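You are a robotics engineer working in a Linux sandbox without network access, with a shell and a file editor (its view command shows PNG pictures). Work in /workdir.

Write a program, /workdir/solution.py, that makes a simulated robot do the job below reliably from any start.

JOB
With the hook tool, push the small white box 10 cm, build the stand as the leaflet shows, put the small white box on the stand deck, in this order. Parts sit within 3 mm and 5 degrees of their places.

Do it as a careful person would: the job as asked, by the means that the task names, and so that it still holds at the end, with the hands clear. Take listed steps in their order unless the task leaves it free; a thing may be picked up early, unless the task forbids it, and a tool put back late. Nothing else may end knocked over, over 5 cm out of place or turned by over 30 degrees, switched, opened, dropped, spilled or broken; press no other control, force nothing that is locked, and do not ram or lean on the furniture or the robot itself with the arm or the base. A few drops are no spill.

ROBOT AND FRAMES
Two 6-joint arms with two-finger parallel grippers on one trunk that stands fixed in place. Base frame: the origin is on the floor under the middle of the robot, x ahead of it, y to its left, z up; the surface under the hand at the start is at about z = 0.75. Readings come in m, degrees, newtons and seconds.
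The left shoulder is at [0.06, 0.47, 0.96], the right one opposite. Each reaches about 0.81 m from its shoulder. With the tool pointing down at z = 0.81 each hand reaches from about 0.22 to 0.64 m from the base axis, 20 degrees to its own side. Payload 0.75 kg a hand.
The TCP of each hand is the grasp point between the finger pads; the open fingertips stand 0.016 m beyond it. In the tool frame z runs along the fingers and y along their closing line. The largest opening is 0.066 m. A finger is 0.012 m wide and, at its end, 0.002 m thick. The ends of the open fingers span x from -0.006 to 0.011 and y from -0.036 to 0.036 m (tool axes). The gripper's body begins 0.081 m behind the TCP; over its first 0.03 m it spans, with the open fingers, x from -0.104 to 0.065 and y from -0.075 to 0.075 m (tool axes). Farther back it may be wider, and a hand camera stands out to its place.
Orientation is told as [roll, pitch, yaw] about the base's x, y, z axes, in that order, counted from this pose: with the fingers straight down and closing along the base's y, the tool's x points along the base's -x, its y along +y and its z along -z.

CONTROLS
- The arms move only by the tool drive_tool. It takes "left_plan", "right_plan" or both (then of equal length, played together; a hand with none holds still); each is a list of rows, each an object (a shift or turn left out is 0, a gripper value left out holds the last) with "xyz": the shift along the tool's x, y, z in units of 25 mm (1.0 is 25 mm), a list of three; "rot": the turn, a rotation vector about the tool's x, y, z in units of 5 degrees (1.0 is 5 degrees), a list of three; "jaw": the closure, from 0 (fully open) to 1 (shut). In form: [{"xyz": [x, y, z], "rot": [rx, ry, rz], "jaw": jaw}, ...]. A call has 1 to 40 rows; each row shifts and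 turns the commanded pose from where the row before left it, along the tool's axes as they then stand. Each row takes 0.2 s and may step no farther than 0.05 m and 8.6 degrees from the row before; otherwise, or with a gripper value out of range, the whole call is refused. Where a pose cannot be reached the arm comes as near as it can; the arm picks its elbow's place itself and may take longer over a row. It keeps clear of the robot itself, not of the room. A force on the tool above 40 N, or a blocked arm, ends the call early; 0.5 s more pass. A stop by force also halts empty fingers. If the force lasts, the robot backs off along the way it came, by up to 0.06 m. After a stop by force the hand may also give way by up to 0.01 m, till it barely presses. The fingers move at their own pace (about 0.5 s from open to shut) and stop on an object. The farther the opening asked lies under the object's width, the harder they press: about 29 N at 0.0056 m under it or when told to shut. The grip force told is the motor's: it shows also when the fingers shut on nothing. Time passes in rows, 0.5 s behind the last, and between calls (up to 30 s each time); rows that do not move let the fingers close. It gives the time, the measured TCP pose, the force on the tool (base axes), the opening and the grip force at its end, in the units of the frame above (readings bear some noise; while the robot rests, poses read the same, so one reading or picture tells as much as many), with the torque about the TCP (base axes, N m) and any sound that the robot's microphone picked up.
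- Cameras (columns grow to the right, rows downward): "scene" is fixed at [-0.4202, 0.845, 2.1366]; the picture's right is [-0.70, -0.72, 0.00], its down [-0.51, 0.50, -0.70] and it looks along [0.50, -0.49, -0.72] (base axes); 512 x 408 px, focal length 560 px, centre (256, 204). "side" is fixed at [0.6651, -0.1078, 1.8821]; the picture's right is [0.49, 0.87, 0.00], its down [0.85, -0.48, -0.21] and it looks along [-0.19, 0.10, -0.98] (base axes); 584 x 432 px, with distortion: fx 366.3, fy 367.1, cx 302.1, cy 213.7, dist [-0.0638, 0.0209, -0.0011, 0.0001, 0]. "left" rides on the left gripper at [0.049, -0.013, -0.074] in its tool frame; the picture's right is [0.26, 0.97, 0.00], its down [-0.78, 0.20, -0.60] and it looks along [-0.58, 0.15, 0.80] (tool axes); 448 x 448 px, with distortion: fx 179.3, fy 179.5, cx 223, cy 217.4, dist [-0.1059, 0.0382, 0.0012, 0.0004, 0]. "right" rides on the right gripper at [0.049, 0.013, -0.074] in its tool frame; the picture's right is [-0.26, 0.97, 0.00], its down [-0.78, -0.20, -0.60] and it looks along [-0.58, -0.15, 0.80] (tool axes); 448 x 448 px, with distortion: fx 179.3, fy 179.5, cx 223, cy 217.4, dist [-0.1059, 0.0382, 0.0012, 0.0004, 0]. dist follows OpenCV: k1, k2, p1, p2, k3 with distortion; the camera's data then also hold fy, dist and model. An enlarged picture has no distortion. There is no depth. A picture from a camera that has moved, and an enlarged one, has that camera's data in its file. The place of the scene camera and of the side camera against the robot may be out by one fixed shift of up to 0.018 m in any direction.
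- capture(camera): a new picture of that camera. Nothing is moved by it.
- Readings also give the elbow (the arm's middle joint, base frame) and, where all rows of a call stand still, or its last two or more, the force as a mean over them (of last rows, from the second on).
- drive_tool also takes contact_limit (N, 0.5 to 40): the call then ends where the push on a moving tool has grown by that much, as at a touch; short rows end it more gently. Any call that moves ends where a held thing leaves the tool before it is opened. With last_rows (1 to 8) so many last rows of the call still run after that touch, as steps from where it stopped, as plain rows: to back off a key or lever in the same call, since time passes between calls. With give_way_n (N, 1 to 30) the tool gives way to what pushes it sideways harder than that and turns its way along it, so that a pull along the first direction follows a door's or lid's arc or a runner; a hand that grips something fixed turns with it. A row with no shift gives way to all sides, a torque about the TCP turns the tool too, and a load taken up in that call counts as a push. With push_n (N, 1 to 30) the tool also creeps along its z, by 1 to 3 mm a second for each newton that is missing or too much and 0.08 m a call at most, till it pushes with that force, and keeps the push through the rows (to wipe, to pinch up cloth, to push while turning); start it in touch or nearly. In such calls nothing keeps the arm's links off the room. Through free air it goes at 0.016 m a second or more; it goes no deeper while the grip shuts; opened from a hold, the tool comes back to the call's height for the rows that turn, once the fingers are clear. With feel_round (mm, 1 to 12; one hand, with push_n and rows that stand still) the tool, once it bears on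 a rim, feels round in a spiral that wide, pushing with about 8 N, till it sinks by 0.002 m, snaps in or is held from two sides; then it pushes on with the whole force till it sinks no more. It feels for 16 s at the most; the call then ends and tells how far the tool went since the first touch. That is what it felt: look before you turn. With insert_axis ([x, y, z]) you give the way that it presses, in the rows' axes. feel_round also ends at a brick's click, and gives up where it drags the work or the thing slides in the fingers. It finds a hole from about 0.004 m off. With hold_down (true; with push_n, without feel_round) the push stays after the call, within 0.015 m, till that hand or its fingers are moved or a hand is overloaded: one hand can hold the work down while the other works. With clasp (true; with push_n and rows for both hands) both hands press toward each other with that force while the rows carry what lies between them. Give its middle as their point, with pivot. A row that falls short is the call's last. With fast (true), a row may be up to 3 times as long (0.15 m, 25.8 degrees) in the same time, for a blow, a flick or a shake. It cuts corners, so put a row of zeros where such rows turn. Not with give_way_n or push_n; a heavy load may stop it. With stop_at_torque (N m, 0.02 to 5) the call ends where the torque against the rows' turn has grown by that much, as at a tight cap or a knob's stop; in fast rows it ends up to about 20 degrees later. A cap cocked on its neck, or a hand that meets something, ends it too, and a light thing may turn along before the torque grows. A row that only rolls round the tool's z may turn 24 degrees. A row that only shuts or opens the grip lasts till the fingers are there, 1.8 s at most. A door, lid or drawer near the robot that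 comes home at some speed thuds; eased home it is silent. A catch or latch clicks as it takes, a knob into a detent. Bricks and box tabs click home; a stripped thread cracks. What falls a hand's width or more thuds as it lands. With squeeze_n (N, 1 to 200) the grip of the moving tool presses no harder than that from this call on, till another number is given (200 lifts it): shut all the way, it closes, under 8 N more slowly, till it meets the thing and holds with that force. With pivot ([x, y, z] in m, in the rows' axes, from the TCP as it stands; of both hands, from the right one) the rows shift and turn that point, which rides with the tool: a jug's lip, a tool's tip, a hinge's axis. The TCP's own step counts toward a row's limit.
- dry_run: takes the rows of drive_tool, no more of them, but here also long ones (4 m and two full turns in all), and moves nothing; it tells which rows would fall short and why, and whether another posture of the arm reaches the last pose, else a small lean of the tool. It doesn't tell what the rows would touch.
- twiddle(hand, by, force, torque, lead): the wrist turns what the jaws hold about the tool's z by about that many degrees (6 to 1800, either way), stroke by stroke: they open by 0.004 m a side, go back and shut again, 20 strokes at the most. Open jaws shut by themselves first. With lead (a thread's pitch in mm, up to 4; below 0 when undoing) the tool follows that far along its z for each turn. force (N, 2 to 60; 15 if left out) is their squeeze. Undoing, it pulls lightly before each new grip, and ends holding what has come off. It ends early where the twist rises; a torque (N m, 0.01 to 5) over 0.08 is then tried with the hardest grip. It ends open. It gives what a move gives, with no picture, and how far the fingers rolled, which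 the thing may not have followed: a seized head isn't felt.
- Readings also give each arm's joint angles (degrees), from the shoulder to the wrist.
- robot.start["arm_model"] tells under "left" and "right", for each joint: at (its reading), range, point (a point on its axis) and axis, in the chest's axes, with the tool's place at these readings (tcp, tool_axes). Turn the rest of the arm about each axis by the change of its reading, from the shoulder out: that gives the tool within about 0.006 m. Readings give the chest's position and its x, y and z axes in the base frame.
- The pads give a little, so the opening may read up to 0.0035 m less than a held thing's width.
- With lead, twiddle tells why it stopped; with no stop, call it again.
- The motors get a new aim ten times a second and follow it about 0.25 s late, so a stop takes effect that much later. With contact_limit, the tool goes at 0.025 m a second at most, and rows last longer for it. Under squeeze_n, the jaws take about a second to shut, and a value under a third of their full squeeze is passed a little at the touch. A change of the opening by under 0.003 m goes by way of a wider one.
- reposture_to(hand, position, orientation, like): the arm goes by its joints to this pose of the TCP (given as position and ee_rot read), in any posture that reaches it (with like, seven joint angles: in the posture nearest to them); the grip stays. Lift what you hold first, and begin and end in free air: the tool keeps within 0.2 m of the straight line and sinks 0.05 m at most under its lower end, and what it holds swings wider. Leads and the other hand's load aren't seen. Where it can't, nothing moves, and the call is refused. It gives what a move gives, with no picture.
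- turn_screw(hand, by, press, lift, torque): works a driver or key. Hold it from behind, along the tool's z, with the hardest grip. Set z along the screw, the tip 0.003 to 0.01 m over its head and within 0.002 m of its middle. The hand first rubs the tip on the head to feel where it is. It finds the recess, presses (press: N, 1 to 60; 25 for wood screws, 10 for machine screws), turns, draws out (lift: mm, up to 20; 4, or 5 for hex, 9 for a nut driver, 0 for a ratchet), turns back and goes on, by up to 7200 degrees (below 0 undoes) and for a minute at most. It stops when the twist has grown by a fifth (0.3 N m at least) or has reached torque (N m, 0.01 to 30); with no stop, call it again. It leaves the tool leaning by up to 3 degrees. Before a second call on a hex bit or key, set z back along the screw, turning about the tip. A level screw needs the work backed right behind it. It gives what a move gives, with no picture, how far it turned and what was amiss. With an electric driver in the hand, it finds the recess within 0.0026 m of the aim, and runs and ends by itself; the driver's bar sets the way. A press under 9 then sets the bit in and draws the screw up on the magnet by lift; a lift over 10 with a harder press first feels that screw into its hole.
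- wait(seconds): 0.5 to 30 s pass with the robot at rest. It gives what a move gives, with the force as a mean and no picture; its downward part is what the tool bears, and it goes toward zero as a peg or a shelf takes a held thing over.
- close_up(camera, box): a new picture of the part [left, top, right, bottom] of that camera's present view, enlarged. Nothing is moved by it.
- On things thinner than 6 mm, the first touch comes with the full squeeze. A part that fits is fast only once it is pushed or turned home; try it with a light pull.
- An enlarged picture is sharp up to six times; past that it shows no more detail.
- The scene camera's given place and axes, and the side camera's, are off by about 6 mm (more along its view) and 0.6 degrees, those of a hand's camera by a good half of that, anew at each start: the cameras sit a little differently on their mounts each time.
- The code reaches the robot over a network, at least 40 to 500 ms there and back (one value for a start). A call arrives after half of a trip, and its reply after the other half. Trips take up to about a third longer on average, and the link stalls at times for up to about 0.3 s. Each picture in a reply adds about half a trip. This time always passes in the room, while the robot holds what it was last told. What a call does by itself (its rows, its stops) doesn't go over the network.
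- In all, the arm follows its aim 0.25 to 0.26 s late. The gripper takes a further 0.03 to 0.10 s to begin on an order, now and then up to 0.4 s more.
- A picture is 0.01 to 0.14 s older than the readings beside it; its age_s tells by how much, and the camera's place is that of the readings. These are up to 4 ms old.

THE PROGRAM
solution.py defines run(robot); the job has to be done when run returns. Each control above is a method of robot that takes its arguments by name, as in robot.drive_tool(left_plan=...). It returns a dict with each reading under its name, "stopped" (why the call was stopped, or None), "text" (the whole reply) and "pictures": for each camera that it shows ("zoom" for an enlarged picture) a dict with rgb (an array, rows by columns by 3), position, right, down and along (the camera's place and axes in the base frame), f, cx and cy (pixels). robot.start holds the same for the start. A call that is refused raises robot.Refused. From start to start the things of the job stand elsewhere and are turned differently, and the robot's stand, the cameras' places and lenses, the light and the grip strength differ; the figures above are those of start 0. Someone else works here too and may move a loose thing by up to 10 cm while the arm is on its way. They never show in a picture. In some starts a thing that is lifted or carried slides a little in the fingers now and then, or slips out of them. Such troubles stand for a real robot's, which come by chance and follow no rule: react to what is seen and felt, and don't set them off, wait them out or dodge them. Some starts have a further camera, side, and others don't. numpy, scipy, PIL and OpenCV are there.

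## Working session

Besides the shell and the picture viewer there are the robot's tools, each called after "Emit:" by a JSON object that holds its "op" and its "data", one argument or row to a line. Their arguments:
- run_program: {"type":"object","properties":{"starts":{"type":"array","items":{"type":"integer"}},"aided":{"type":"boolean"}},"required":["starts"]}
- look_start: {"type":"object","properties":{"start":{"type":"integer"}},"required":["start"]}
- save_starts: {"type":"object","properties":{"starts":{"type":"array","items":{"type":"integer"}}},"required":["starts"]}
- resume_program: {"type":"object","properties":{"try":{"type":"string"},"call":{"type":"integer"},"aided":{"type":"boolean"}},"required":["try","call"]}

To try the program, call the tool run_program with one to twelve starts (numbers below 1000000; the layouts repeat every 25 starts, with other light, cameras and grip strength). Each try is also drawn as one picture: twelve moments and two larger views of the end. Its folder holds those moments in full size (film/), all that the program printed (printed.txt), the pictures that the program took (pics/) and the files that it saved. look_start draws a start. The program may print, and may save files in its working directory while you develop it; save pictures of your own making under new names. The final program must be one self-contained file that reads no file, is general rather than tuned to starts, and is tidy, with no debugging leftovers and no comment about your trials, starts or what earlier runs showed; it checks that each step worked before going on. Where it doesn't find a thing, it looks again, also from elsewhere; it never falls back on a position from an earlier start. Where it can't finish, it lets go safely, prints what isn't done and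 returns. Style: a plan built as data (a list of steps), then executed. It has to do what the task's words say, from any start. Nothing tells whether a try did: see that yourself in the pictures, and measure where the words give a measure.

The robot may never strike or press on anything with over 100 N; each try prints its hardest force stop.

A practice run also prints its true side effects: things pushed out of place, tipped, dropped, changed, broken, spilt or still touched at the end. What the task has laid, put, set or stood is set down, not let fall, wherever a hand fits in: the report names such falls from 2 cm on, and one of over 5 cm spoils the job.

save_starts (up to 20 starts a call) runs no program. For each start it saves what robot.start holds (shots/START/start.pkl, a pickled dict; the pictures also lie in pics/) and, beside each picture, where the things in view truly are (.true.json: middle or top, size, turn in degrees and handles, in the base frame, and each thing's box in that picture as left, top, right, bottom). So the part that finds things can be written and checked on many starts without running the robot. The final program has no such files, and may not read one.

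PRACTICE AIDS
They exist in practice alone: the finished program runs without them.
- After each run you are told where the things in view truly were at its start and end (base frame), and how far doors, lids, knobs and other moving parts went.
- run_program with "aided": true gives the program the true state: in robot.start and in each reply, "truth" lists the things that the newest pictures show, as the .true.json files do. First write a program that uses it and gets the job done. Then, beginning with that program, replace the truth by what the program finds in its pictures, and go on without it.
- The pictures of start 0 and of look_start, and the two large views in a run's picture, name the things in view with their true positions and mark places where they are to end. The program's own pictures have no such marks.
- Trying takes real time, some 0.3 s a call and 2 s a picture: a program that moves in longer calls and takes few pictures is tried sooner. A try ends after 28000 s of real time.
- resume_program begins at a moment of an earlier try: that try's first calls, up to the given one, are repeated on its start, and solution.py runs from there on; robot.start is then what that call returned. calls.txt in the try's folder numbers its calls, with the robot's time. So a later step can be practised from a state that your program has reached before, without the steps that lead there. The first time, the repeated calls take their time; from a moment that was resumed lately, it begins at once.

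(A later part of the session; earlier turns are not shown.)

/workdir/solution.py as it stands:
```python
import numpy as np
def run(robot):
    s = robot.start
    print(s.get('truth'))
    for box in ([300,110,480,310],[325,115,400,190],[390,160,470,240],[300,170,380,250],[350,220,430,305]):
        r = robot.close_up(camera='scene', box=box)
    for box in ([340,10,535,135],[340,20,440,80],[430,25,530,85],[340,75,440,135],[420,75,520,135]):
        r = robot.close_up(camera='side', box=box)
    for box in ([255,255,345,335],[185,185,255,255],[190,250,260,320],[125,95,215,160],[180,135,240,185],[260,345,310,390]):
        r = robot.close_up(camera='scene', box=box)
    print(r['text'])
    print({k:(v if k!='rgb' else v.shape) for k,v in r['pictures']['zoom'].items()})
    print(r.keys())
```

Emit:
{"op": "run_program", "data": {
  "starts": [3],
  "aided": true
}}

```text
start 3: the program ran to its end; ended at 1 s after 16 calls; force stops 0; side effects: none; picture: runs/003_start3/film.png
truly, at the start (base frame, m): hook tool middle [0.828, 0.224, 0.771], turned -80.0 degrees; small white box middle [0.554, 0.174, 0.784], turned 46.0 degrees; stand base middle [0.497, -0.034, 0.764], turned 61.0 degrees; stand deck middle [0.577, -0.356, 0.78], turned 129.0 degrees; stand leg middle [0.53, 0.477, 0.794], turned -79.0 degrees; stand leg middle [0.549, 0.375, 0.794], turned -79.0 degrees; stand leg middle [0.422, 0.457, 0.794], turned -79.0 degrees; stand leg middle [0.441, 0.354, 0.794], turned -79.0 degrees; red marker post middle [0.381, -0.267, 0.787], turned -86.0 degrees; green marker post middle [0.414, -0.172, 0.776], turned 179.0 degrees; blue marker post middle [0.451, -0.489, 0.77], turned -102.0 degrees; stand deck top [0.579, -0.353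, 0.771], turned 129.0 degrees; leg tray middle [0.485, 0.416, 0.76], turned -79.0 degrees; deck tray middle [0.461, -0.322, 0.758], turned -86.0 degrees
truly, at the end (base frame, m): hook tool middle [0.828, 0.224, 0.771], turned -80.0 degrees; small white box middle [0.554, 0.174, 0.784], turned 46.0 degrees; stand base middle [0.497, -0.034, 0.764], turned 61.0 degrees; stand deck middle [0.577, -0.356, 0.78], turned 129.0 degrees; stand leg middle [0.53, 0.477, 0.794], turned -79.0 degrees; stand leg middle [0.549, 0.375, 0.794], turned -79.0 degrees; stand leg middle [0.422, 0.457, 0.794], turned -79.0 degrees; stand leg middle [0.441, 0.354, 0.794], turned -79.0 degrees; red marker post middle [0.381, -0.267, 0.787], turned -86.0 degrees; green marker post middle [0.414, -0.172, 0.776], turned 179.0 degrees; blue marker post middle [0.451, -0.489, 0.77], turned -102.0 degrees; stand deck top [0.579, -0.353, 0.771], turned 129.0 degrees; leg tray middle [0.485, 0.416, 0.76], turned -79.0 degrees; deck tray middle [0.461, -0.322, 0.758], turned -86.0 degrees
[{'name': 'hook tool', 'centre': [0.828, 0.224, 0.771], 'size': [0.463, 0.213, 0.046], 'yaw': -80.0, 'tilt': 1, 'foot_top_z': [0.746, 0.797]}, {'name': 'small white box', 'centre': [0.554, 0.174, 0.784], 'size': [0.068, 0.068, 0.068], 'yaw': 46.0, 'tilt': 0, 'foot_top_z': [0.75, 0.818]}, {'name': 'stand base', 'centre': [0.497, -0.034, 0.764], 'size': [0.16, 0.12, 0.028], 'yaw': 61.0, 'tilt': 0, 'foot_top_z': [0.75, 0.778]}, {'name': 'stand deck', 'centre': [0.577, -0.356, 0.78], 'size': [0.172, 0.124, 0.032], 'yaw': 129.0, 'tilt': 6, 'foot_top_z': [0.753, 0.806]}, {'name': 'stand leg', 'centre': [0.53, 0.477, 0.794], 'size': [0.018, 0.018, 0.076], 'yaw': -79.0, 'tilt': 0, 'foot_top_z': [0.756, 0.832]}, {'name':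 'stand leg', 'centre': [0.549, 0.375, 0.794], 'size': [0.018, 0.018, 0.076], 'yaw': -79.0, 'tilt': 0, 'foot_top_z': [0.756, 0.832]}, {'name': 'stand leg', 'centre': [0.422, 0.457, 0.794], 'size': [0.018, 0.018, 0.076], 'yaw': -79.0, 'tilt': 0, 'foot_top_z': [0.756, 0.832]}, {'name': 'stand leg', 'centre': [0.441, 0.354, 0.794], 'size': [0.018, 0.018, 0.076], 'yaw': -79.0, 'tilt': 0, 'foot_top_z': [0.756, 0.832]}, {'name': 'red marker post', 'centre': [0.381, -0.267, 0.787], 'size': [0.016, 0.016, 0.066], 'yaw': -86.0, 'tilt': 0, 'foot_top_z': [0.754, 0.82]}, {'name': 'green marker post', 'centre': [0.414, -0.172, 0.776], 'size': [0.016, 0.016, 0.053], 'yaw': 179.0, 'tilt': 0, 'foot_top_z': [0.75, 0.803]}, {'name': 'blue marker post', 'centre': [0.451, -0.489, 0.77], 'size': [0.016, 0.016, 0.041], 'yaw': -102.0, 'tilt': 0, 'foot_top_z': [0.75, 0.791]}, {'name': 'stand deck', 'top': [0.579, -0.353, 0.771], 'size': [0.092, 0.092], 'yaw': 129.0}, {'name': 'leg tray', 'centre': [0.485, 0.416, 0.76], 'size': [0.21, 0.24, 0.02], 'yaw': -79.0, 'tilt': 0, 'foot_top_z': [0.75, 0.77]}, {'name': 'deck tray', 'centre': [0.461, -0.322, 0.758], 'size': [0.21, 0.24, 0.016], 'yaw': -86.0, 'tilt': 0, 'foot_top_z': [0.75, 0.766]}]
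9.07 times; it has an f, cx and cy of its own
{'position': array([ 0.2954, -0.6228,  1.6762]), 'right': array([ 0.8712, -0.491 ,  0.    ]), 'down': array([-0.3959, -0.7024, -0.5916]), 'along': array([ 0.2904,  0.5153, -0.8063]), 'f': 3314.3, 'cx': -6.9, 'cy': -1278.4, 'age_s': 0.041, 'rgb': (408, 512, 3)}
dict_keys(['stopped', 'text', '9.07 times; it has an f, cx and cy of its own', 'truth', 'pictures'])
```

```bash
cd /workdir; ls runs/003_start3 runs/003_start3/*/; cat runs/003_start3/calls.txt | head; cat > dev/mont.py <<'E'
import sys
from PIL import Image, ImageDraw
def mont(files,out,cols=3,scale=1.0):
    ims=[Image.open(f).convert('RGB') for f in files]
    ims=[im.resize((int(im.width*scale),int(im.height*scale)),Image.LANCZOS) for im in ims]
    w=max(i.width for i in ims);h=max(i.height for i in ims)
    rows=(len(ims)+cols-1)//cols
    M=Image.new('RGB',(w*cols,h*rows))
    d=ImageDraw.Draw(M)
    for i,im in enumerate(ims):
        M.paste(im,((i%cols)*w,(i//cols)*h))
        d.text(((i%cols)*w+3,(i//cols)*h+3),files[i].split('/')[-1],fill=(0,255,0))
    M.save(out)
if __name__=='__main__':
    mont(sys.argv[4:],sys.argv[1],int(sys.argv[2]),float(sys.argv[3]))
E
python3 dev/mont.py /tmp/a.png 3 1.0 $(ls runs/003_start3/pics/*zoom*.png | head -10); python3 dev/mont.py /tmp/b.png 3 1.0 $(ls runs/003_start3/pics/*zoom*.png | tail -6)
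```

```text
runs/003_start3:
calls.txt
film
film.png
pics
printed.txt
solution.py

runs/003_start3/film/:
00_0s.png
01_0s.png
02_0s.png
03_0s.png
04_0s.png
05_0s.png
06_1s.png
07_1s.png
08_1s.png
09_1s.png
10_1s.png
11_1s.png

runs/003_start3/pics/:
000_left.json
000_left.png
000_right.json
000_right.png
000_scene.json
000_scene.png
000_side.json
000_side.png
001_zoom.json
001_zoom.png
002_zoom.json
002_zoom.png
003_zoom.json
003_zoom.png
004_zoom.json
004_zoom.png
005_zoom.json
005_zoom.png
006_zoom.json
006_zoom.png
007_zoom.json
007_zoom.png
008_zoom.json
008_zoom.png
009_zoom.json
009_zoom.png
010_zoom.json
010_zoom.png
011_zoom.json
011_zoom.png
012_zoom.json
012_zoom.png
013_zoom.json
013_zoom.png
014_zoom.json
014_zoom.png
015_zoom.json
015_zoom.png
016_zoom.json
016_zoom.png
1 0.1 s close_up
2 0.2 s close_up
3 0.2 s close_up
4 0.3 s close_up
5 0.4 s close_up
6 0.5 s close_up
7 0.6 s close_up
8 0.7 s close_up
9 0.8 s close_up
10 0.9 s close_up
```

View /tmp/a.png

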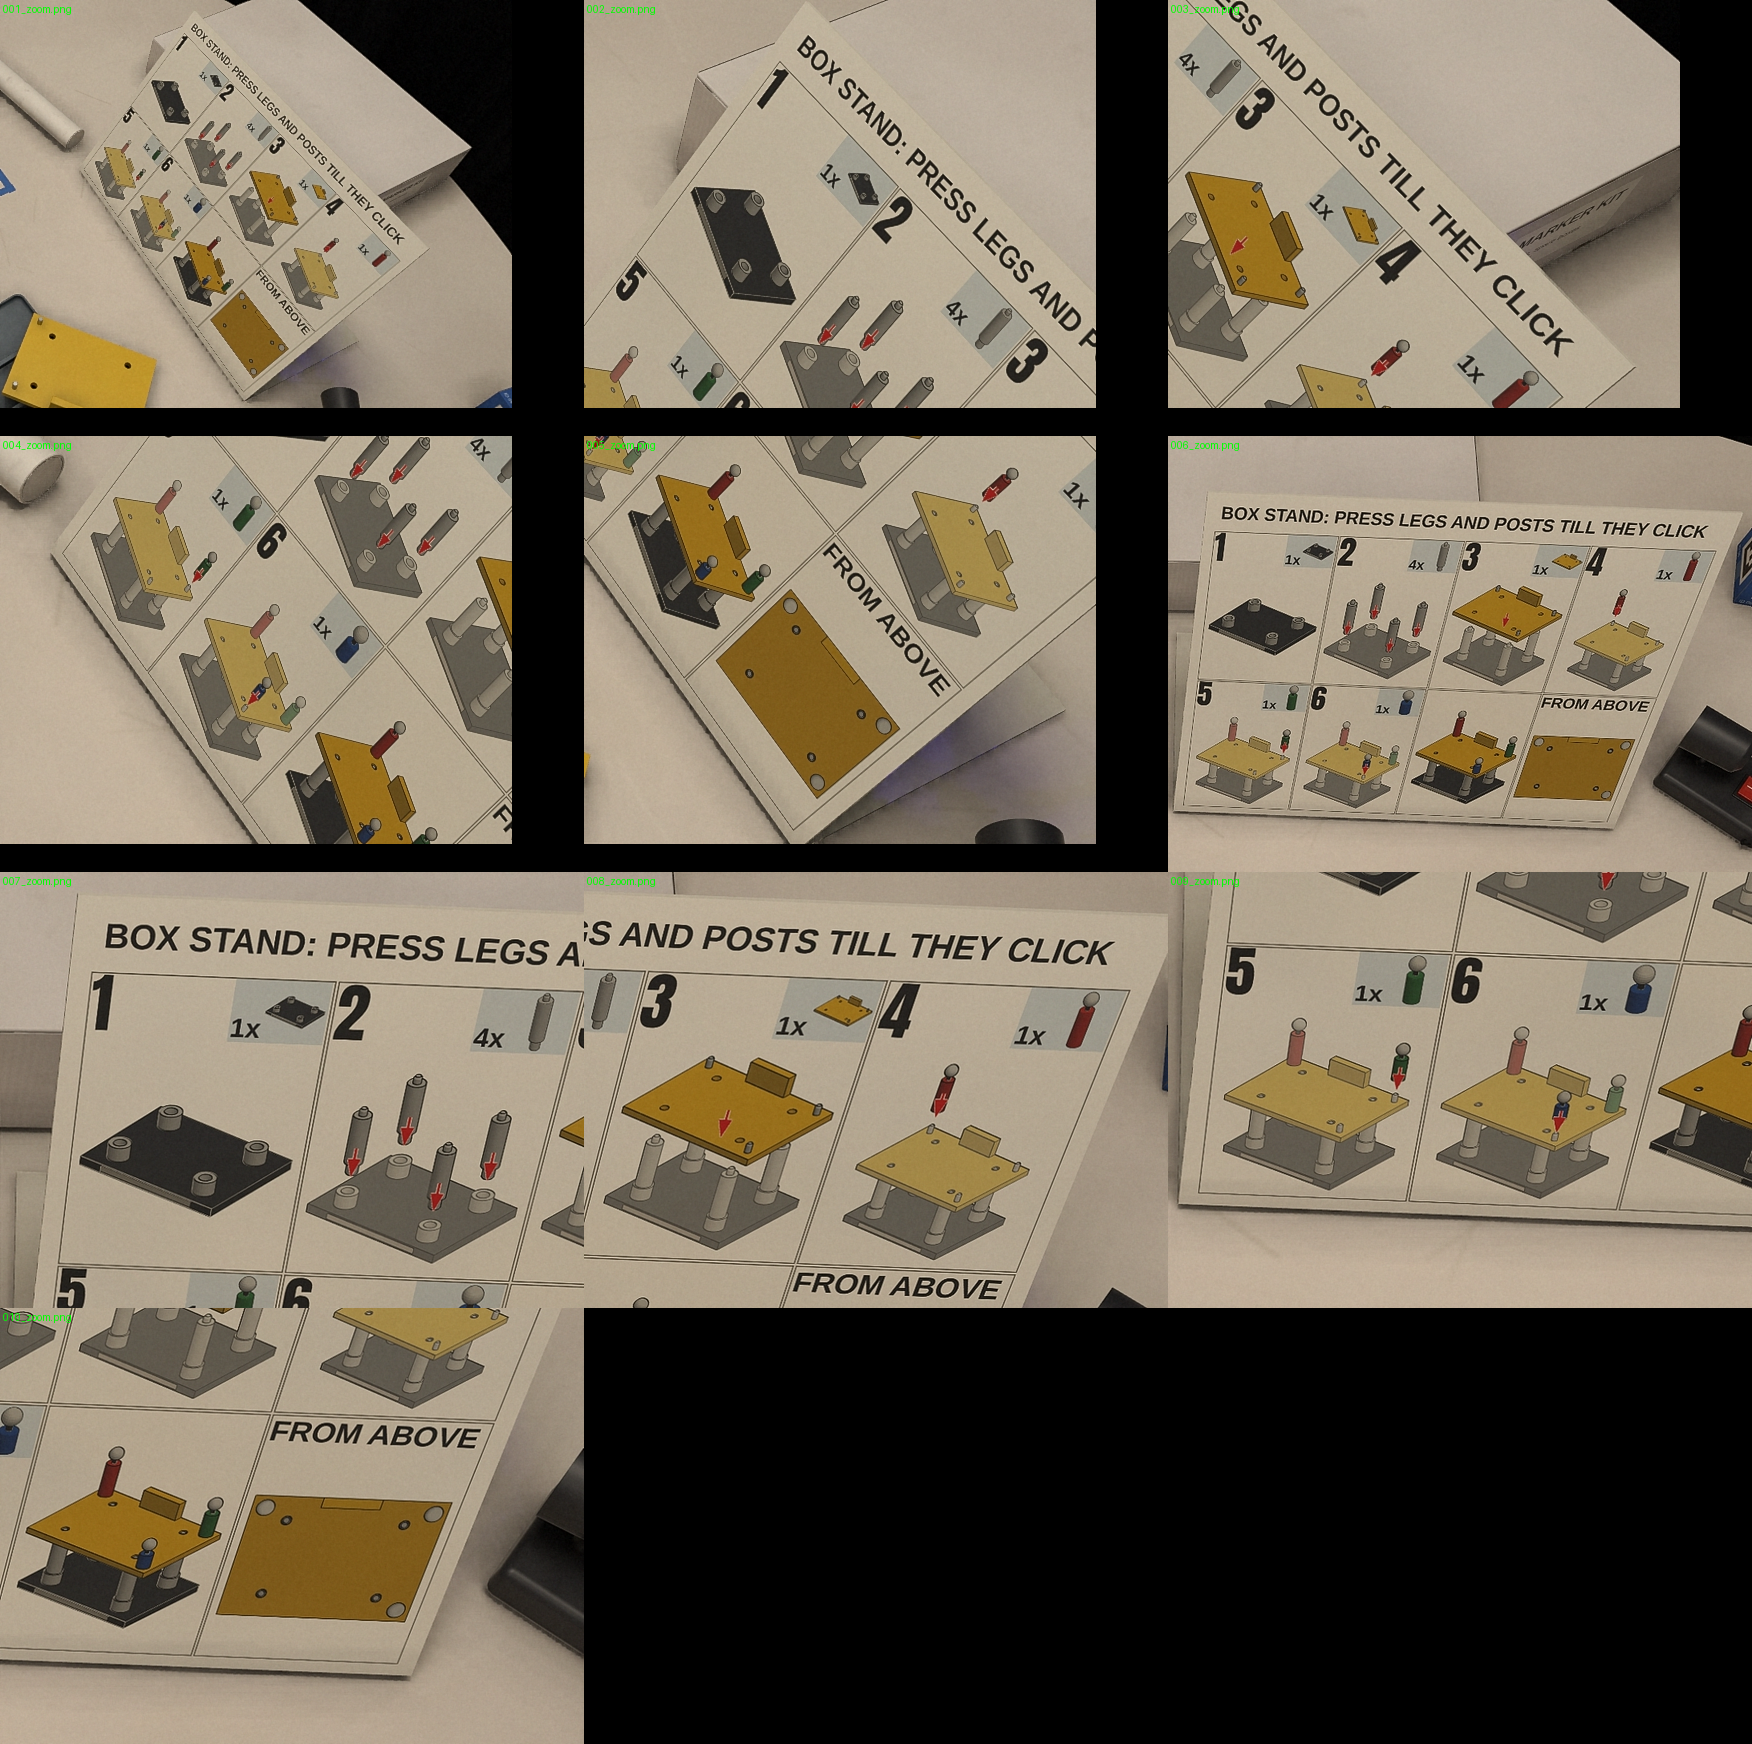

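View /tmp/b.png

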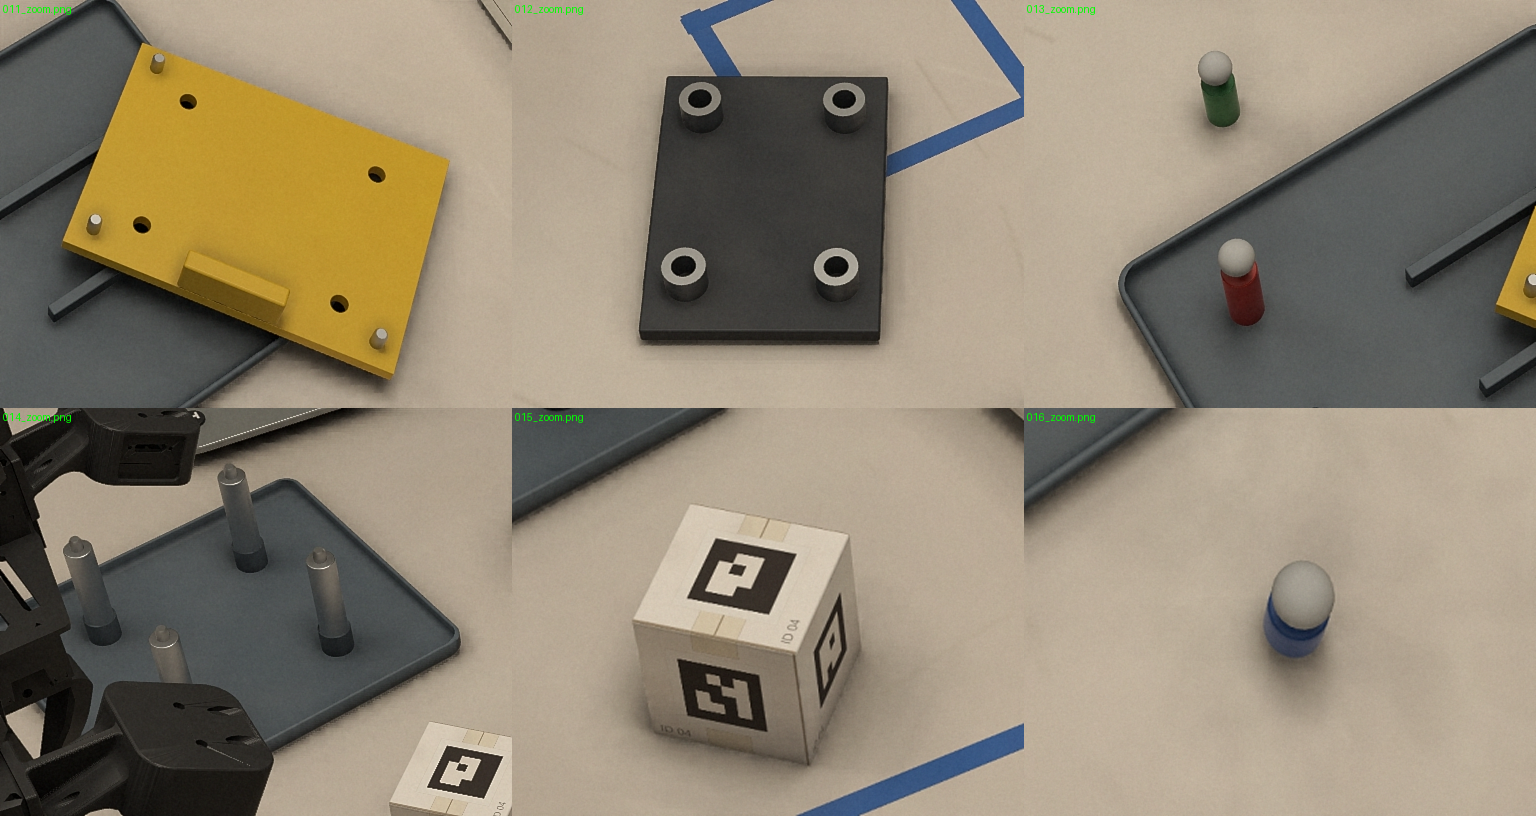

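```bash
cd /workdir; cat > dev/explib.py <<'E'
import numpy as np, pickle, time
from scipy.spatial.transform import Rotation as Rot
R0=np.diag([-1.,1,-1])
def rpy(r): return Rot.from_euler('xyz',r,degrees=True).as_matrix()@R0
def ori(yaw=0,tilt=0,az=None):
    az=yaw if az is None else az
    ax=np.array([np.sin(np.radians(az)),-np.cos(np.radians(az)),0])
    return Rot.from_rotvec(ax*np.radians(tilt)).as_matrix()@rpy([0,0,yaw])
class X:
    def __init__(s,robot):
        s.r=robot; s.log=[]; s.n=0; s.last=dict(robot.start); s.note('start',{},robot.start)
        s.cmd={h:s.pose(h) for h in('left','right')}
    def note(s,name,kw,r):
        d={k:v for k,v in r.items() if k!='pictures'}
        d['pictures']={c:{k:v for k,v in p.items() if k!='rgb'} for c,p in r.get('pictures',{}).items()}
        s.log.append(dict(n=s.n,name=name,kw=kw,r=d,cmd=dict(getattr(s,'cmd',{})),t=time.time()))
    def call(s,name,**kw):
        r=getattr(s.r,name)(**kw); s.n+=1; s.note(name,kw,r)
        s.last.update(r); return r
    def pose(s,h): return np.array(s.last[h+'_position']),rpy(s.last[h+'_ee_rot'])
    def rows(s,h,p,R,jaw=None,step=0.03,rs=7,n=None):
        p0,Ra=s.cmd[h]; p=np.array(p,float); R=Ra if R is None else R
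        rv=Rot.from_matrix(Ra.T@R).as_rotvec()
        n=n or max(1,int(np.ceil(np.linalg.norm(p-p0)/step)),int(np.ceil(np.degrees(np.linalg.norm(rv))/rs)))
        out=[]
        for i in range(n):
            Ri=Ra@Rot.from_rotvec(rv*i/n).as_matrix()
            row={'xyz':(Ri.T@(p-p0)/n/0.025).tolist(),'rot':(np.degrees(rv)/n/5).tolist()}
            if jaw is not None: row['jaw']=jaw
            out.append(row)
        s.cmd[h]=(p,R); return out
    def move(s,h,p,R=None,jaw=None,step=0.03,hold=0,quiet=False,**kw):
        rows=s.rows(h,p,R,jaw,step)+[{}]*hold
        r=s.call('drive_tool',**{h+'_plan':rows},**kw)
        if not quiet: s.show(h,r)
        return r
    def show(s,h,r):
        q,Q=s.pose(h); p,R=s.cmd[h]
        print(s.n,h,'t',r['clock'],'at',q,'err',np.round((q-p)*1e3,1),np.round(np.degrees(Rot.from_matrix(Q@R.T).as_rotvec()),1),'F',r[h+'_ft_force'],'w',r[h+'_grip_width'],r[h+'_grip_force'],r['stopped'] or '')
    def save(s): pickle.dump(s.log,open('log.pkl','wb'))
E
cat dev/explib.py - > solution.py <<'E'
def run(robot):
    x=X(robot)
    try:
        t=time.time()
        r=x.move('left',[0.4,0.3,1.0],ori(0)); print(r['text'],r['pictures'].keys(),time.time()-t)
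        for i in range(2): x.move('left',[0.4,0.3,1.0])
        for i in range(8): x.move('left',[0.4+0.001*(i+1),0.3,1.0])
        for i in range(12): x.move('left',[0.408-0.001*(i+1),0.3,1.0])
        for i in range(8): x.move('left',[0.396,0.3,1.0+0.002*(i+1)])
        x.move('right',[0.35,-0.35,1.0],ori(0))
        x.call('capture',camera='right')
        x.call('capture',camera='left')
        x.move('left',[0.441,0.354,0.88],ori(0))
        x.call('capture',camera='left')
        x.move('left',[0.441,0.354,0.88],ori(0),jaw=0.7,hold=3)
        x.call('capture',camera='left')
        x.move('left',[0.5,0.174,0.90],ori(0),jaw=1,hold=3)
        x.call('capture',camera='left')
        r=x.call('close_up',camera='left',box=[160,130,290,260]); print(r['text'])
        x.move('left',[0.554,0.174,0.86],ori(-44),jaw=0,hold=3)
        x.call('capture',camera='left')
        x.move('right',[0.45,-0.034,0.90],ori(0))
        x.call('capture',camera='right')
        r=x.call('close_up',camera='scene',box=[130,60,270,200])
        r=x.call('dry_run',left_plan=[{'xyz':[-20,0,0]}]); print(r)
        print(time.time()-t)
    finally: x.save()
E
```

```text
(no output)
```

Emit:
{"op": "run_program", "data": {
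  "starts": [3],
  "aided": true
}}

```text
start 3: the program ran to its end; ended at 40 s after 47 calls; force stops 0; side effects: none; picture: runs/004_start3/film.png
truly, at the start (base frame, m): hook tool middle [0.828, 0.224, 0.771], turned -80.0 degrees; small white box middle [0.554, 0.174, 0.784], turned 46.0 degrees; stand base middle [0.497, -0.034, 0.764], turned 61.0 degrees; stand deck middle [0.577, -0.356, 0.78], turned 129.0 degrees; stand leg middle [0.53, 0.477, 0.794], turned -79.0 degrees; stand leg middle [0.549, 0.375, 0.794], turned -79.0 degrees; stand leg middle [0.422, 0.457, 0.794], turned -79.0 degrees; stand leg middle [0.441, 0.354, 0.794], turned -79.0 degrees; red marker post middle [0.381, -0.267, 0.787], turned -86.0 degrees; green marker post middle [0.414, -0.172, 0.776], turned 179.0 degrees; blue marker post middle [0.451, -0.489, 0.77], turned -102.0 degrees; stand deck top [0.579, -0.353, 0.771], turned 129.0 degrees; leg tray middle [0.485, 0.416, 0.76], turned -79.0 degrees; deck tray middle [0.461, -0.322, 0.758], turned -86.0 degrees
truly, at the end (base frame, m): hook tool middle [0.828, 0.224, 0.771], turned -80.0 degrees; small white box middle [0.554, 0.174, 0.784], turned 46.0 degrees; stand base middle [0.497, -0.034, 0.764], turned 61.0 degrees; stand deck middle [0.577, -0.356, 0.78], turned 129.0 degrees; stand leg middle [0.53, 0.477, 0.794], turned -79.0 degrees; stand leg middle [0.549, 0.375, 0.794], turned -79.0 degrees; stand leg middle [0.422, 0.457, 0.794], turned -79.0 degrees; stand leg middle [0.441, 0.354, 0.794], turned -79.0 degrees; red marker post middle [0.381, -0.267, 0.787], turned -86.0 degrees; green marker post middle [0.414, -0.172, 0.776], turned 179.0 degrees; blue marker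 post middle [0.451, -0.489, 0.77], turned -102.0 degrees; stand deck top [0.579, -0.353, 0.771], turned 129.0 degrees; leg tray middle [0.485, 0.416, 0.76], turned -79.0 degrees; deck tray middle [0.461, -0.322, 0.758], turned -86.0 degrees
truly, parts that move: table scale tare button slides from 0 (shut) to 2 (open) mm: -0 at the start, -0 to -0 on the way, -0 at the end
659 0.1 
44 right t 39.7 at [ 0.4485 -0.0353  0.9026] err [-1.5 -1.3  2.6] [-0.   0.3  0.1] F [-15.2, -17.7, -3.6] w 0.0659 0.0 
{'stopped': None, 'text': 'left hand would fall short: row 1 (row 1: joint 2 at its end (1 is at the shoulder); short by 0.479 m and 0.0 degrees; no clear posture reaches the last pose from here)', 'left hand would fall short': 'row 1 (row 1: joint 2 at its end (1 is at the shoulder); short by 0.479 m and 0.0 degrees; no clear posture reaches the last pose from here)', 'truth': [{'name': 'hook tool', 'centre': [0.828, 0.224, 0.771], 'size': [0.463, 0.213, 0.046], 'yaw': -80.0, 'tilt': 1, 'foot_top_z': [0.746, 0.797]}, {'name': 'small white box', 'centre': [0.554, 0.174, 0.784], 'size': [0.068, 0.068, 0.068], 'yaw': 46.0, 'tilt': 0, 'foot_top_z': [0.75, 0.818]}, {'name': 'stand base', 'centre': [0.497, -0.034, 0.764], 'size': [0.16, 0.12, 0.028], 'yaw': 61.0, 'tilt': 0, 'foot_top_z': [0.75, 0.778]}, {'name': 'stand deck', 'centre': [0.577, -0.356, 0.78], 'size': [0.172, 0.124, 0.032], 'yaw': 129.0, 'tilt': 6, 'foot_top_z': [0.753, 0.806]}, {'name': 'stand leg', 'centre': [0.53, 0.477, 0.794], 'size': [0.018, 0.018, 0.076], 'yaw': -79.0, 'tilt': 0, 'foot_top_z': [0.756, 0.832]}, {'name': 'stand leg', 'centre': [0.549, 0.375, 0.794], 'size': [0.018, 0.018, 0.076], 'yaw': -79.0, 'tilt': 0, 'foot_top_z': [0.756, 0.832]}, {'name': 'stand leg', 'centre': [0.422, 0.457, 0.794], 'size':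 [0.018, 0.018, 0.076], 'yaw': -79.0, 'tilt': 0, 'foot_top_z': [0.756, 0.832]}, {'name': 'stand leg', 'centre': [0.441, 0.354, 0.794], 'size': [0.018, 0.018, 0.076], 'yaw': -79.0, 'tilt': 0, 'foot_top_z': [0.756, 0.832]}, {'name': 'red marker post', 'centre': [0.381, -0.267, 0.787], 'size': [0.016, 0.016, 0.066], 'yaw': -86.0, 'tilt': 0, 'foot_top_z': [0.754, 0.82]}, {'name': 'green marker post', 'centre': [0.414, -0.172, 0.776], 'size': [0.016, 0.016, 0.053], 'yaw': 179.0, 'tilt': 0, 'foot_top_z': [0.75, 0.803]}, {'name': 'blue marker post', 'centre': [0.451, -0.489, 0.77], 'size': [0.016, 0.016, 0.041], 'yaw': -102.0, 'tilt': 0, 'foot_top_z': [0.75, 0.791]}, {'name': 'stand deck', 'top': [0.579, -0.353, 0.771], 'size': [0.092, 0.092], 'yaw': 129.0}, {'name': 'leg tray', 'centre': [0.485, 0.416, 0.76], 'size': [0.21, 0.24, 0.02], 'yaw': -79.0, 'tilt': 0, 'foot_top_z': [0.75, 0.77]}, {'name': 'deck tray', 'centre': [0.461, -0.322, 0.758], 'size': [0.21, 0.24, 0.016], 'yaw': -86.0, 'tilt': 0, 'foot_top_z': [0.75, 0.766]}], 'pictures': {}}
38.828309059143066
```

```bash
cd /workdir; ls runs/* | tail -20; d=$(ls -d runs/* | tail -1); ls $d/pics; python3 dev/mont.py /tmp/a.png 3 1.2 $(ls $d/pics/*.png | grep -v 000_)
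```

```text
runs/003_start3:
calls.txt
film
film.png
pics
printed.txt
solution.py

runs/004_start3:
calls.txt
film
film.png
log.pkl
pics
printed.txt
solution.py
000_left.json
000_left.png
000_right.json
000_right.png
000_scene.json
000_scene.png
000_side.json
000_side.png
038_right.json
038_right.png
039_left.json
039_left.png
041_left.json
041_left.png
043_left.json
043_left.png
046_left.json
046_left.png
047_zoom.json
047_zoom.png
049_left.json
049_left.png
052_right.json
052_right.png
053_zoom.json
053_zoom.png
```

```bash
cd /workdir; cut -c1-250 runs/004_start3/printed.txt
```

```text
1 left t 2.0 at [0.401  0.2986 0.9923] err [ 1.  -1.4 -7.7] [0.2 1.2 0.1] F [16.0, -8.3, 1.8] w 0.0659 0.1 
clock: 2.0
left_position: [0.401, 0.2986, 0.9923]
left_ee_rot: [0.2, 1.2, 0.1]
left_ft_force: [16.0, -8.3, 1.8]
left_moment: [0.19, 0.27, 0.01]
left_grip_width: 0.0659
left_grip_force: 0.1
left_joint angles: [26.5, 6.2, 0.0, 95.3, 0.3, 79.7, 26.6]
left_elbow: [0.1418, 0.429, 1.2521]
right_position: [0.2664, -0.1149, 1.0747]
right_ee_rot: [-0.6, 0.3, 0.1]
right_ft_force: [-1.8, -2.3, -2.1]
right_moment: [0.24, -0.17, -0.02]
right_grip_width: 0.0659
right_grip_force: 0.0
right_joint angles: [59.9, 10.8, 0.0, 73.2, 0.0, 96.7, 59.7]
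right_elbow: [0.1181, -0.371, 1.2427]
left joints allow a turn about the tool's z of: [200.0, -150.0]
chest position: [-0.0, -0.0002, 0.9601]
chest axes: [[1.0, 0.0, 0.0], [0.0, 1.0, 0.0], [0.0, 0.0, 1.0]] dict_keys([]) 1.0749921798706055
2 left t 2.7 at [0.4014 0.2998 0.9919] err [ 1.4 -0.2 -8.1] [0.2 1.2 0.2] F [12.6, -6.6, 1.8] w 0.0659 0.0 
3 left t 3.5 at [0.4014 0.2999 0.992 ] err [ 1.4 -0.1 -8. ] [0.2 1.2 0.2] F [13.2, -5.9, 0.5] w 0.0659 0.1 
4 left t 4.3 at [0.4014 0.2999 0.992 ] err [ 0.4 -0.1 -8. ] [0.2 1.2 0.2] F [8.4, -5.2, -0.6] w 0.0659 0.0 
5 left t 5.0 at [0.4014 0.2999 0.9922] err [-0.6 -0.1 -7.8] [0.2 1.2 0.2] F [2.8, -2.1, -3.1] w 0.0659 0.0 
6 left t 5.8 at [0.4019 0.3    0.9925] err [-1.1  0.  -7.5] [0.1 1.1 0.2] F [-2.4, 0.2, -6.0] w 0.0659 0.0 
7 left t 6.6 at [0.4021 0.3    0.9928] err [-1.9  0.  -7.2] [0.1 1.1 0.2] F [-2.4, 1.2, -5.9] w 0.0659 0.1 
8 left t 7.4 at [0.4035 0.3001 0.9944] err [-1.5  0.1 -5.6] [-0.   0.8  0.2] F [-4.8, 0.7, -5.1] w 0.0659 0.0 
9 left t 8.2 at [0.4044 0.3001 0.9955] err [-1.6  0.1 -4.5] [-0.1  0.6  0.2] F [-5.4, 2.7, -5.4] w 0.0659 0.1 
10 left t 8.9 at [0.4054 0.3001 0.9966] err [-1.6  0.1 -3.4] [-0.2  0.5  0.2] F [-6.8, 2.3, -6.2] w 0.0659 0.1 
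11 left t 9.7 at [0.4062 0.3    0.9979] err [-1.8  0.  -2.1] [-0.3  0.3  0.2] F [-7.6, 2.6, -6.0] w 0.0659 0.1 
12 left t 10.5 at [0.4062 0.3    0.9981] err [-0.8  0.  -1.9] [-0.3  0.3  0.2] F [-5.6, 2.9, -4.5] w 0.0659 0.0 
13 left t 11.2 at [0.4063 0.3    0.9982] err [ 0.3  0.  -1.8] [-0.3  0.3  0.2] F [1.2, -1.4, -0.3] w 0.0659 0.0 
14 left t 12.0 at [0.4063 0.3    0.9982] err [ 1.3  0.  -1.8] [-0.3  0.3  0.2] F [4.3, -1.8, -0.8] w 0.0659 0.0 
15 left t 12.8 at [0.406  0.2994 0.9982] err [ 2.  -0.6 -1.8] [-0.3  0.3  0.2] F [5.2, -2.2, -0.1] w 0.0659 0.0 
16 left t 13.6 at [0.4051 0.3    0.9969] err [ 2.1  0.  -3.1] [-0.2  0.5  0.2] F [10.7, -5.2, 2.1] w 0.0659 0.0 
17 left t 14.3 at [0.4043 0.2996 0.9964] err [ 2.3 -0.4 -3.6] [-0.2  0.6  0.2] F [11.3, -5.0, 2.4] w 0.0659 0.0 
18 left t 15.1 at [0.4031 0.3    0.9955] err [ 2.1  0.  -4.5] [-0.1  0.8  0.2] F [12.5, -5.7, 1.9] w 0.0659 0.1 
19 left t 15.9 at [0.4016 0.3001 0.9938] err [ 1.6  0.1 -6.2] [0.1 1.  0.2] F [12.3, -5.9, 0.8] w 0.0659 0.1 
20 left t 16.6 at [0.4009 0.3003 0.9932] err [ 1.9  0.3 -6.8] [0.1 1.2 0.2] F [15.2, -5.9, 1.8] w 0.0659 0.1 
21 left t 17.4 at [0.4    0.3002 0.9934] err [ 2.   0.2 -6.6] [0.1 1.2 0.2] F [15.5, -6.5, 2.2] w 0.0659 0.1 
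22 left t 18.1 at [0.3989 0.2998 0.9934] err [ 1.9 -0.2 -6.6] [0.1 1.2 0.1] F [15.2, -6.6, 2.2] w 0.0659 0.0 
23 left t 18.9 at [0.3979 0.3    0.993 ] err [ 1.9  0.  -7. ] [0.1 1.2 0.1] F [14.6, -7.6, 2.7] w 0.0659 0.0 
24 left t 19.7 at [0.3976 0.3    0.9932] err [ 1.6  0.  -8.8] [0.1 1.2 0.1] F [7.9, -3.5, -4.9] w 0.0659 0.1 
25 left t 20.4 at [0.3971 0.3006 0.994 ] err [  1.1   0.6 -10. ] [0.2 1.3 0.1] F [5.1, -2.1, -6.2] w 0.0659 0.0 
26 left t 21.2 at [0.3958 0.301  0.9954] err [ -0.2   1.  -10.6] [0.3 1.5 0.1] F [1.6, -0.9, -8.9] w 0.0659 0.0 
27 left t 22.0 at [0.3955 0.3012 0.9974] err [ -0.5   1.2 -10.6] [0.3 1.5 0.1] F [3.4, -1.2, -7.6] w 0.0659 0.0 
28 left t 22.7 at [0.396  0.3009 0.9993] err [  0.    0.9 -10.7] [0.3 1.5 0.1] F [2.4, 0.7, -7.8] w 0.0659 0.0 
29 left t 23.5 at [0.3966 0.3005 1.0017] err [  0.6   0.5 -10.3] [0.2 1.4 0.1] F [1.0, 0.3, -8.6] w 0.0659 0.0 
30 left t 24.3 at [0.3962 0.3007 1.0033] err [  0.2   0.7 -10.7] [0.3 1.5 0.1] F [2.8, 0.3, -7.8] w 0.0659 0.1 
31 left t 25.0 at [0.3959 0.3008 1.0046] err [ -0.1   0.8 -11.4] [0.3 1.5 0.1] F [2.4, 0.3, -9.4] w 0.0659 0.1 
32 right t 27.4 at [ 0.3498 -0.3483  0.9964] err [-0.2  1.7 -3.6] [-0.   1.   0.1] F [12.5, 6.2, 3.4] w 0.0659 0.1 
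35 left t 29.3 at [0.4428 0.3512 0.8868] err [ 1.8 -2.8  6.8] [-0.8 -0.6  0.2] F [1.5, -0.8, 5.7] w 0.0659 0.1 
37 left t 31.2 at [0.4418 0.3516 0.8835] err [ 0.8 -2.4  3.5] [-0.8 -0.6  0.2] F [-1.4, -0.7, 3.7] w 0.0201 0.1 
39 left t 33.9 at [0.4999 0.1746 0.9042] err [-0.1  0.6  4.2] [-0.7 -0.1 -0.1] F [-17.4, 12.1, -2.4] w 0.0 24.2 
3.32 times; it has an f, cx and cy of its own
42 left t 36.6 at [0.5534 0.1723 0.864 ] err [-0.6 -1.7  4. ] [-0.7 -0.2  0.1] F [-16.0, 9.4, -0.6] w 0.0659 0.1 
44 right t 39.7 at [ 0.4485 -0.0353  0.9026] err [-1.5 -1.3  2.6] [-0.   0.3  0.1] F [-15.2, -17.7, -3.6] w 0.0659 0.0 
{'stopped': None, 'text': 'left hand would fall short: row 1 (row 1: joint 2 at its end (1 is at the shoulder); short by 0.479 m and 0.0 degrees; no clear posture reaches the last pose from here)', 'left hand would fall short': 'row 1 (row 1: joint 2
38.828309059143066
```

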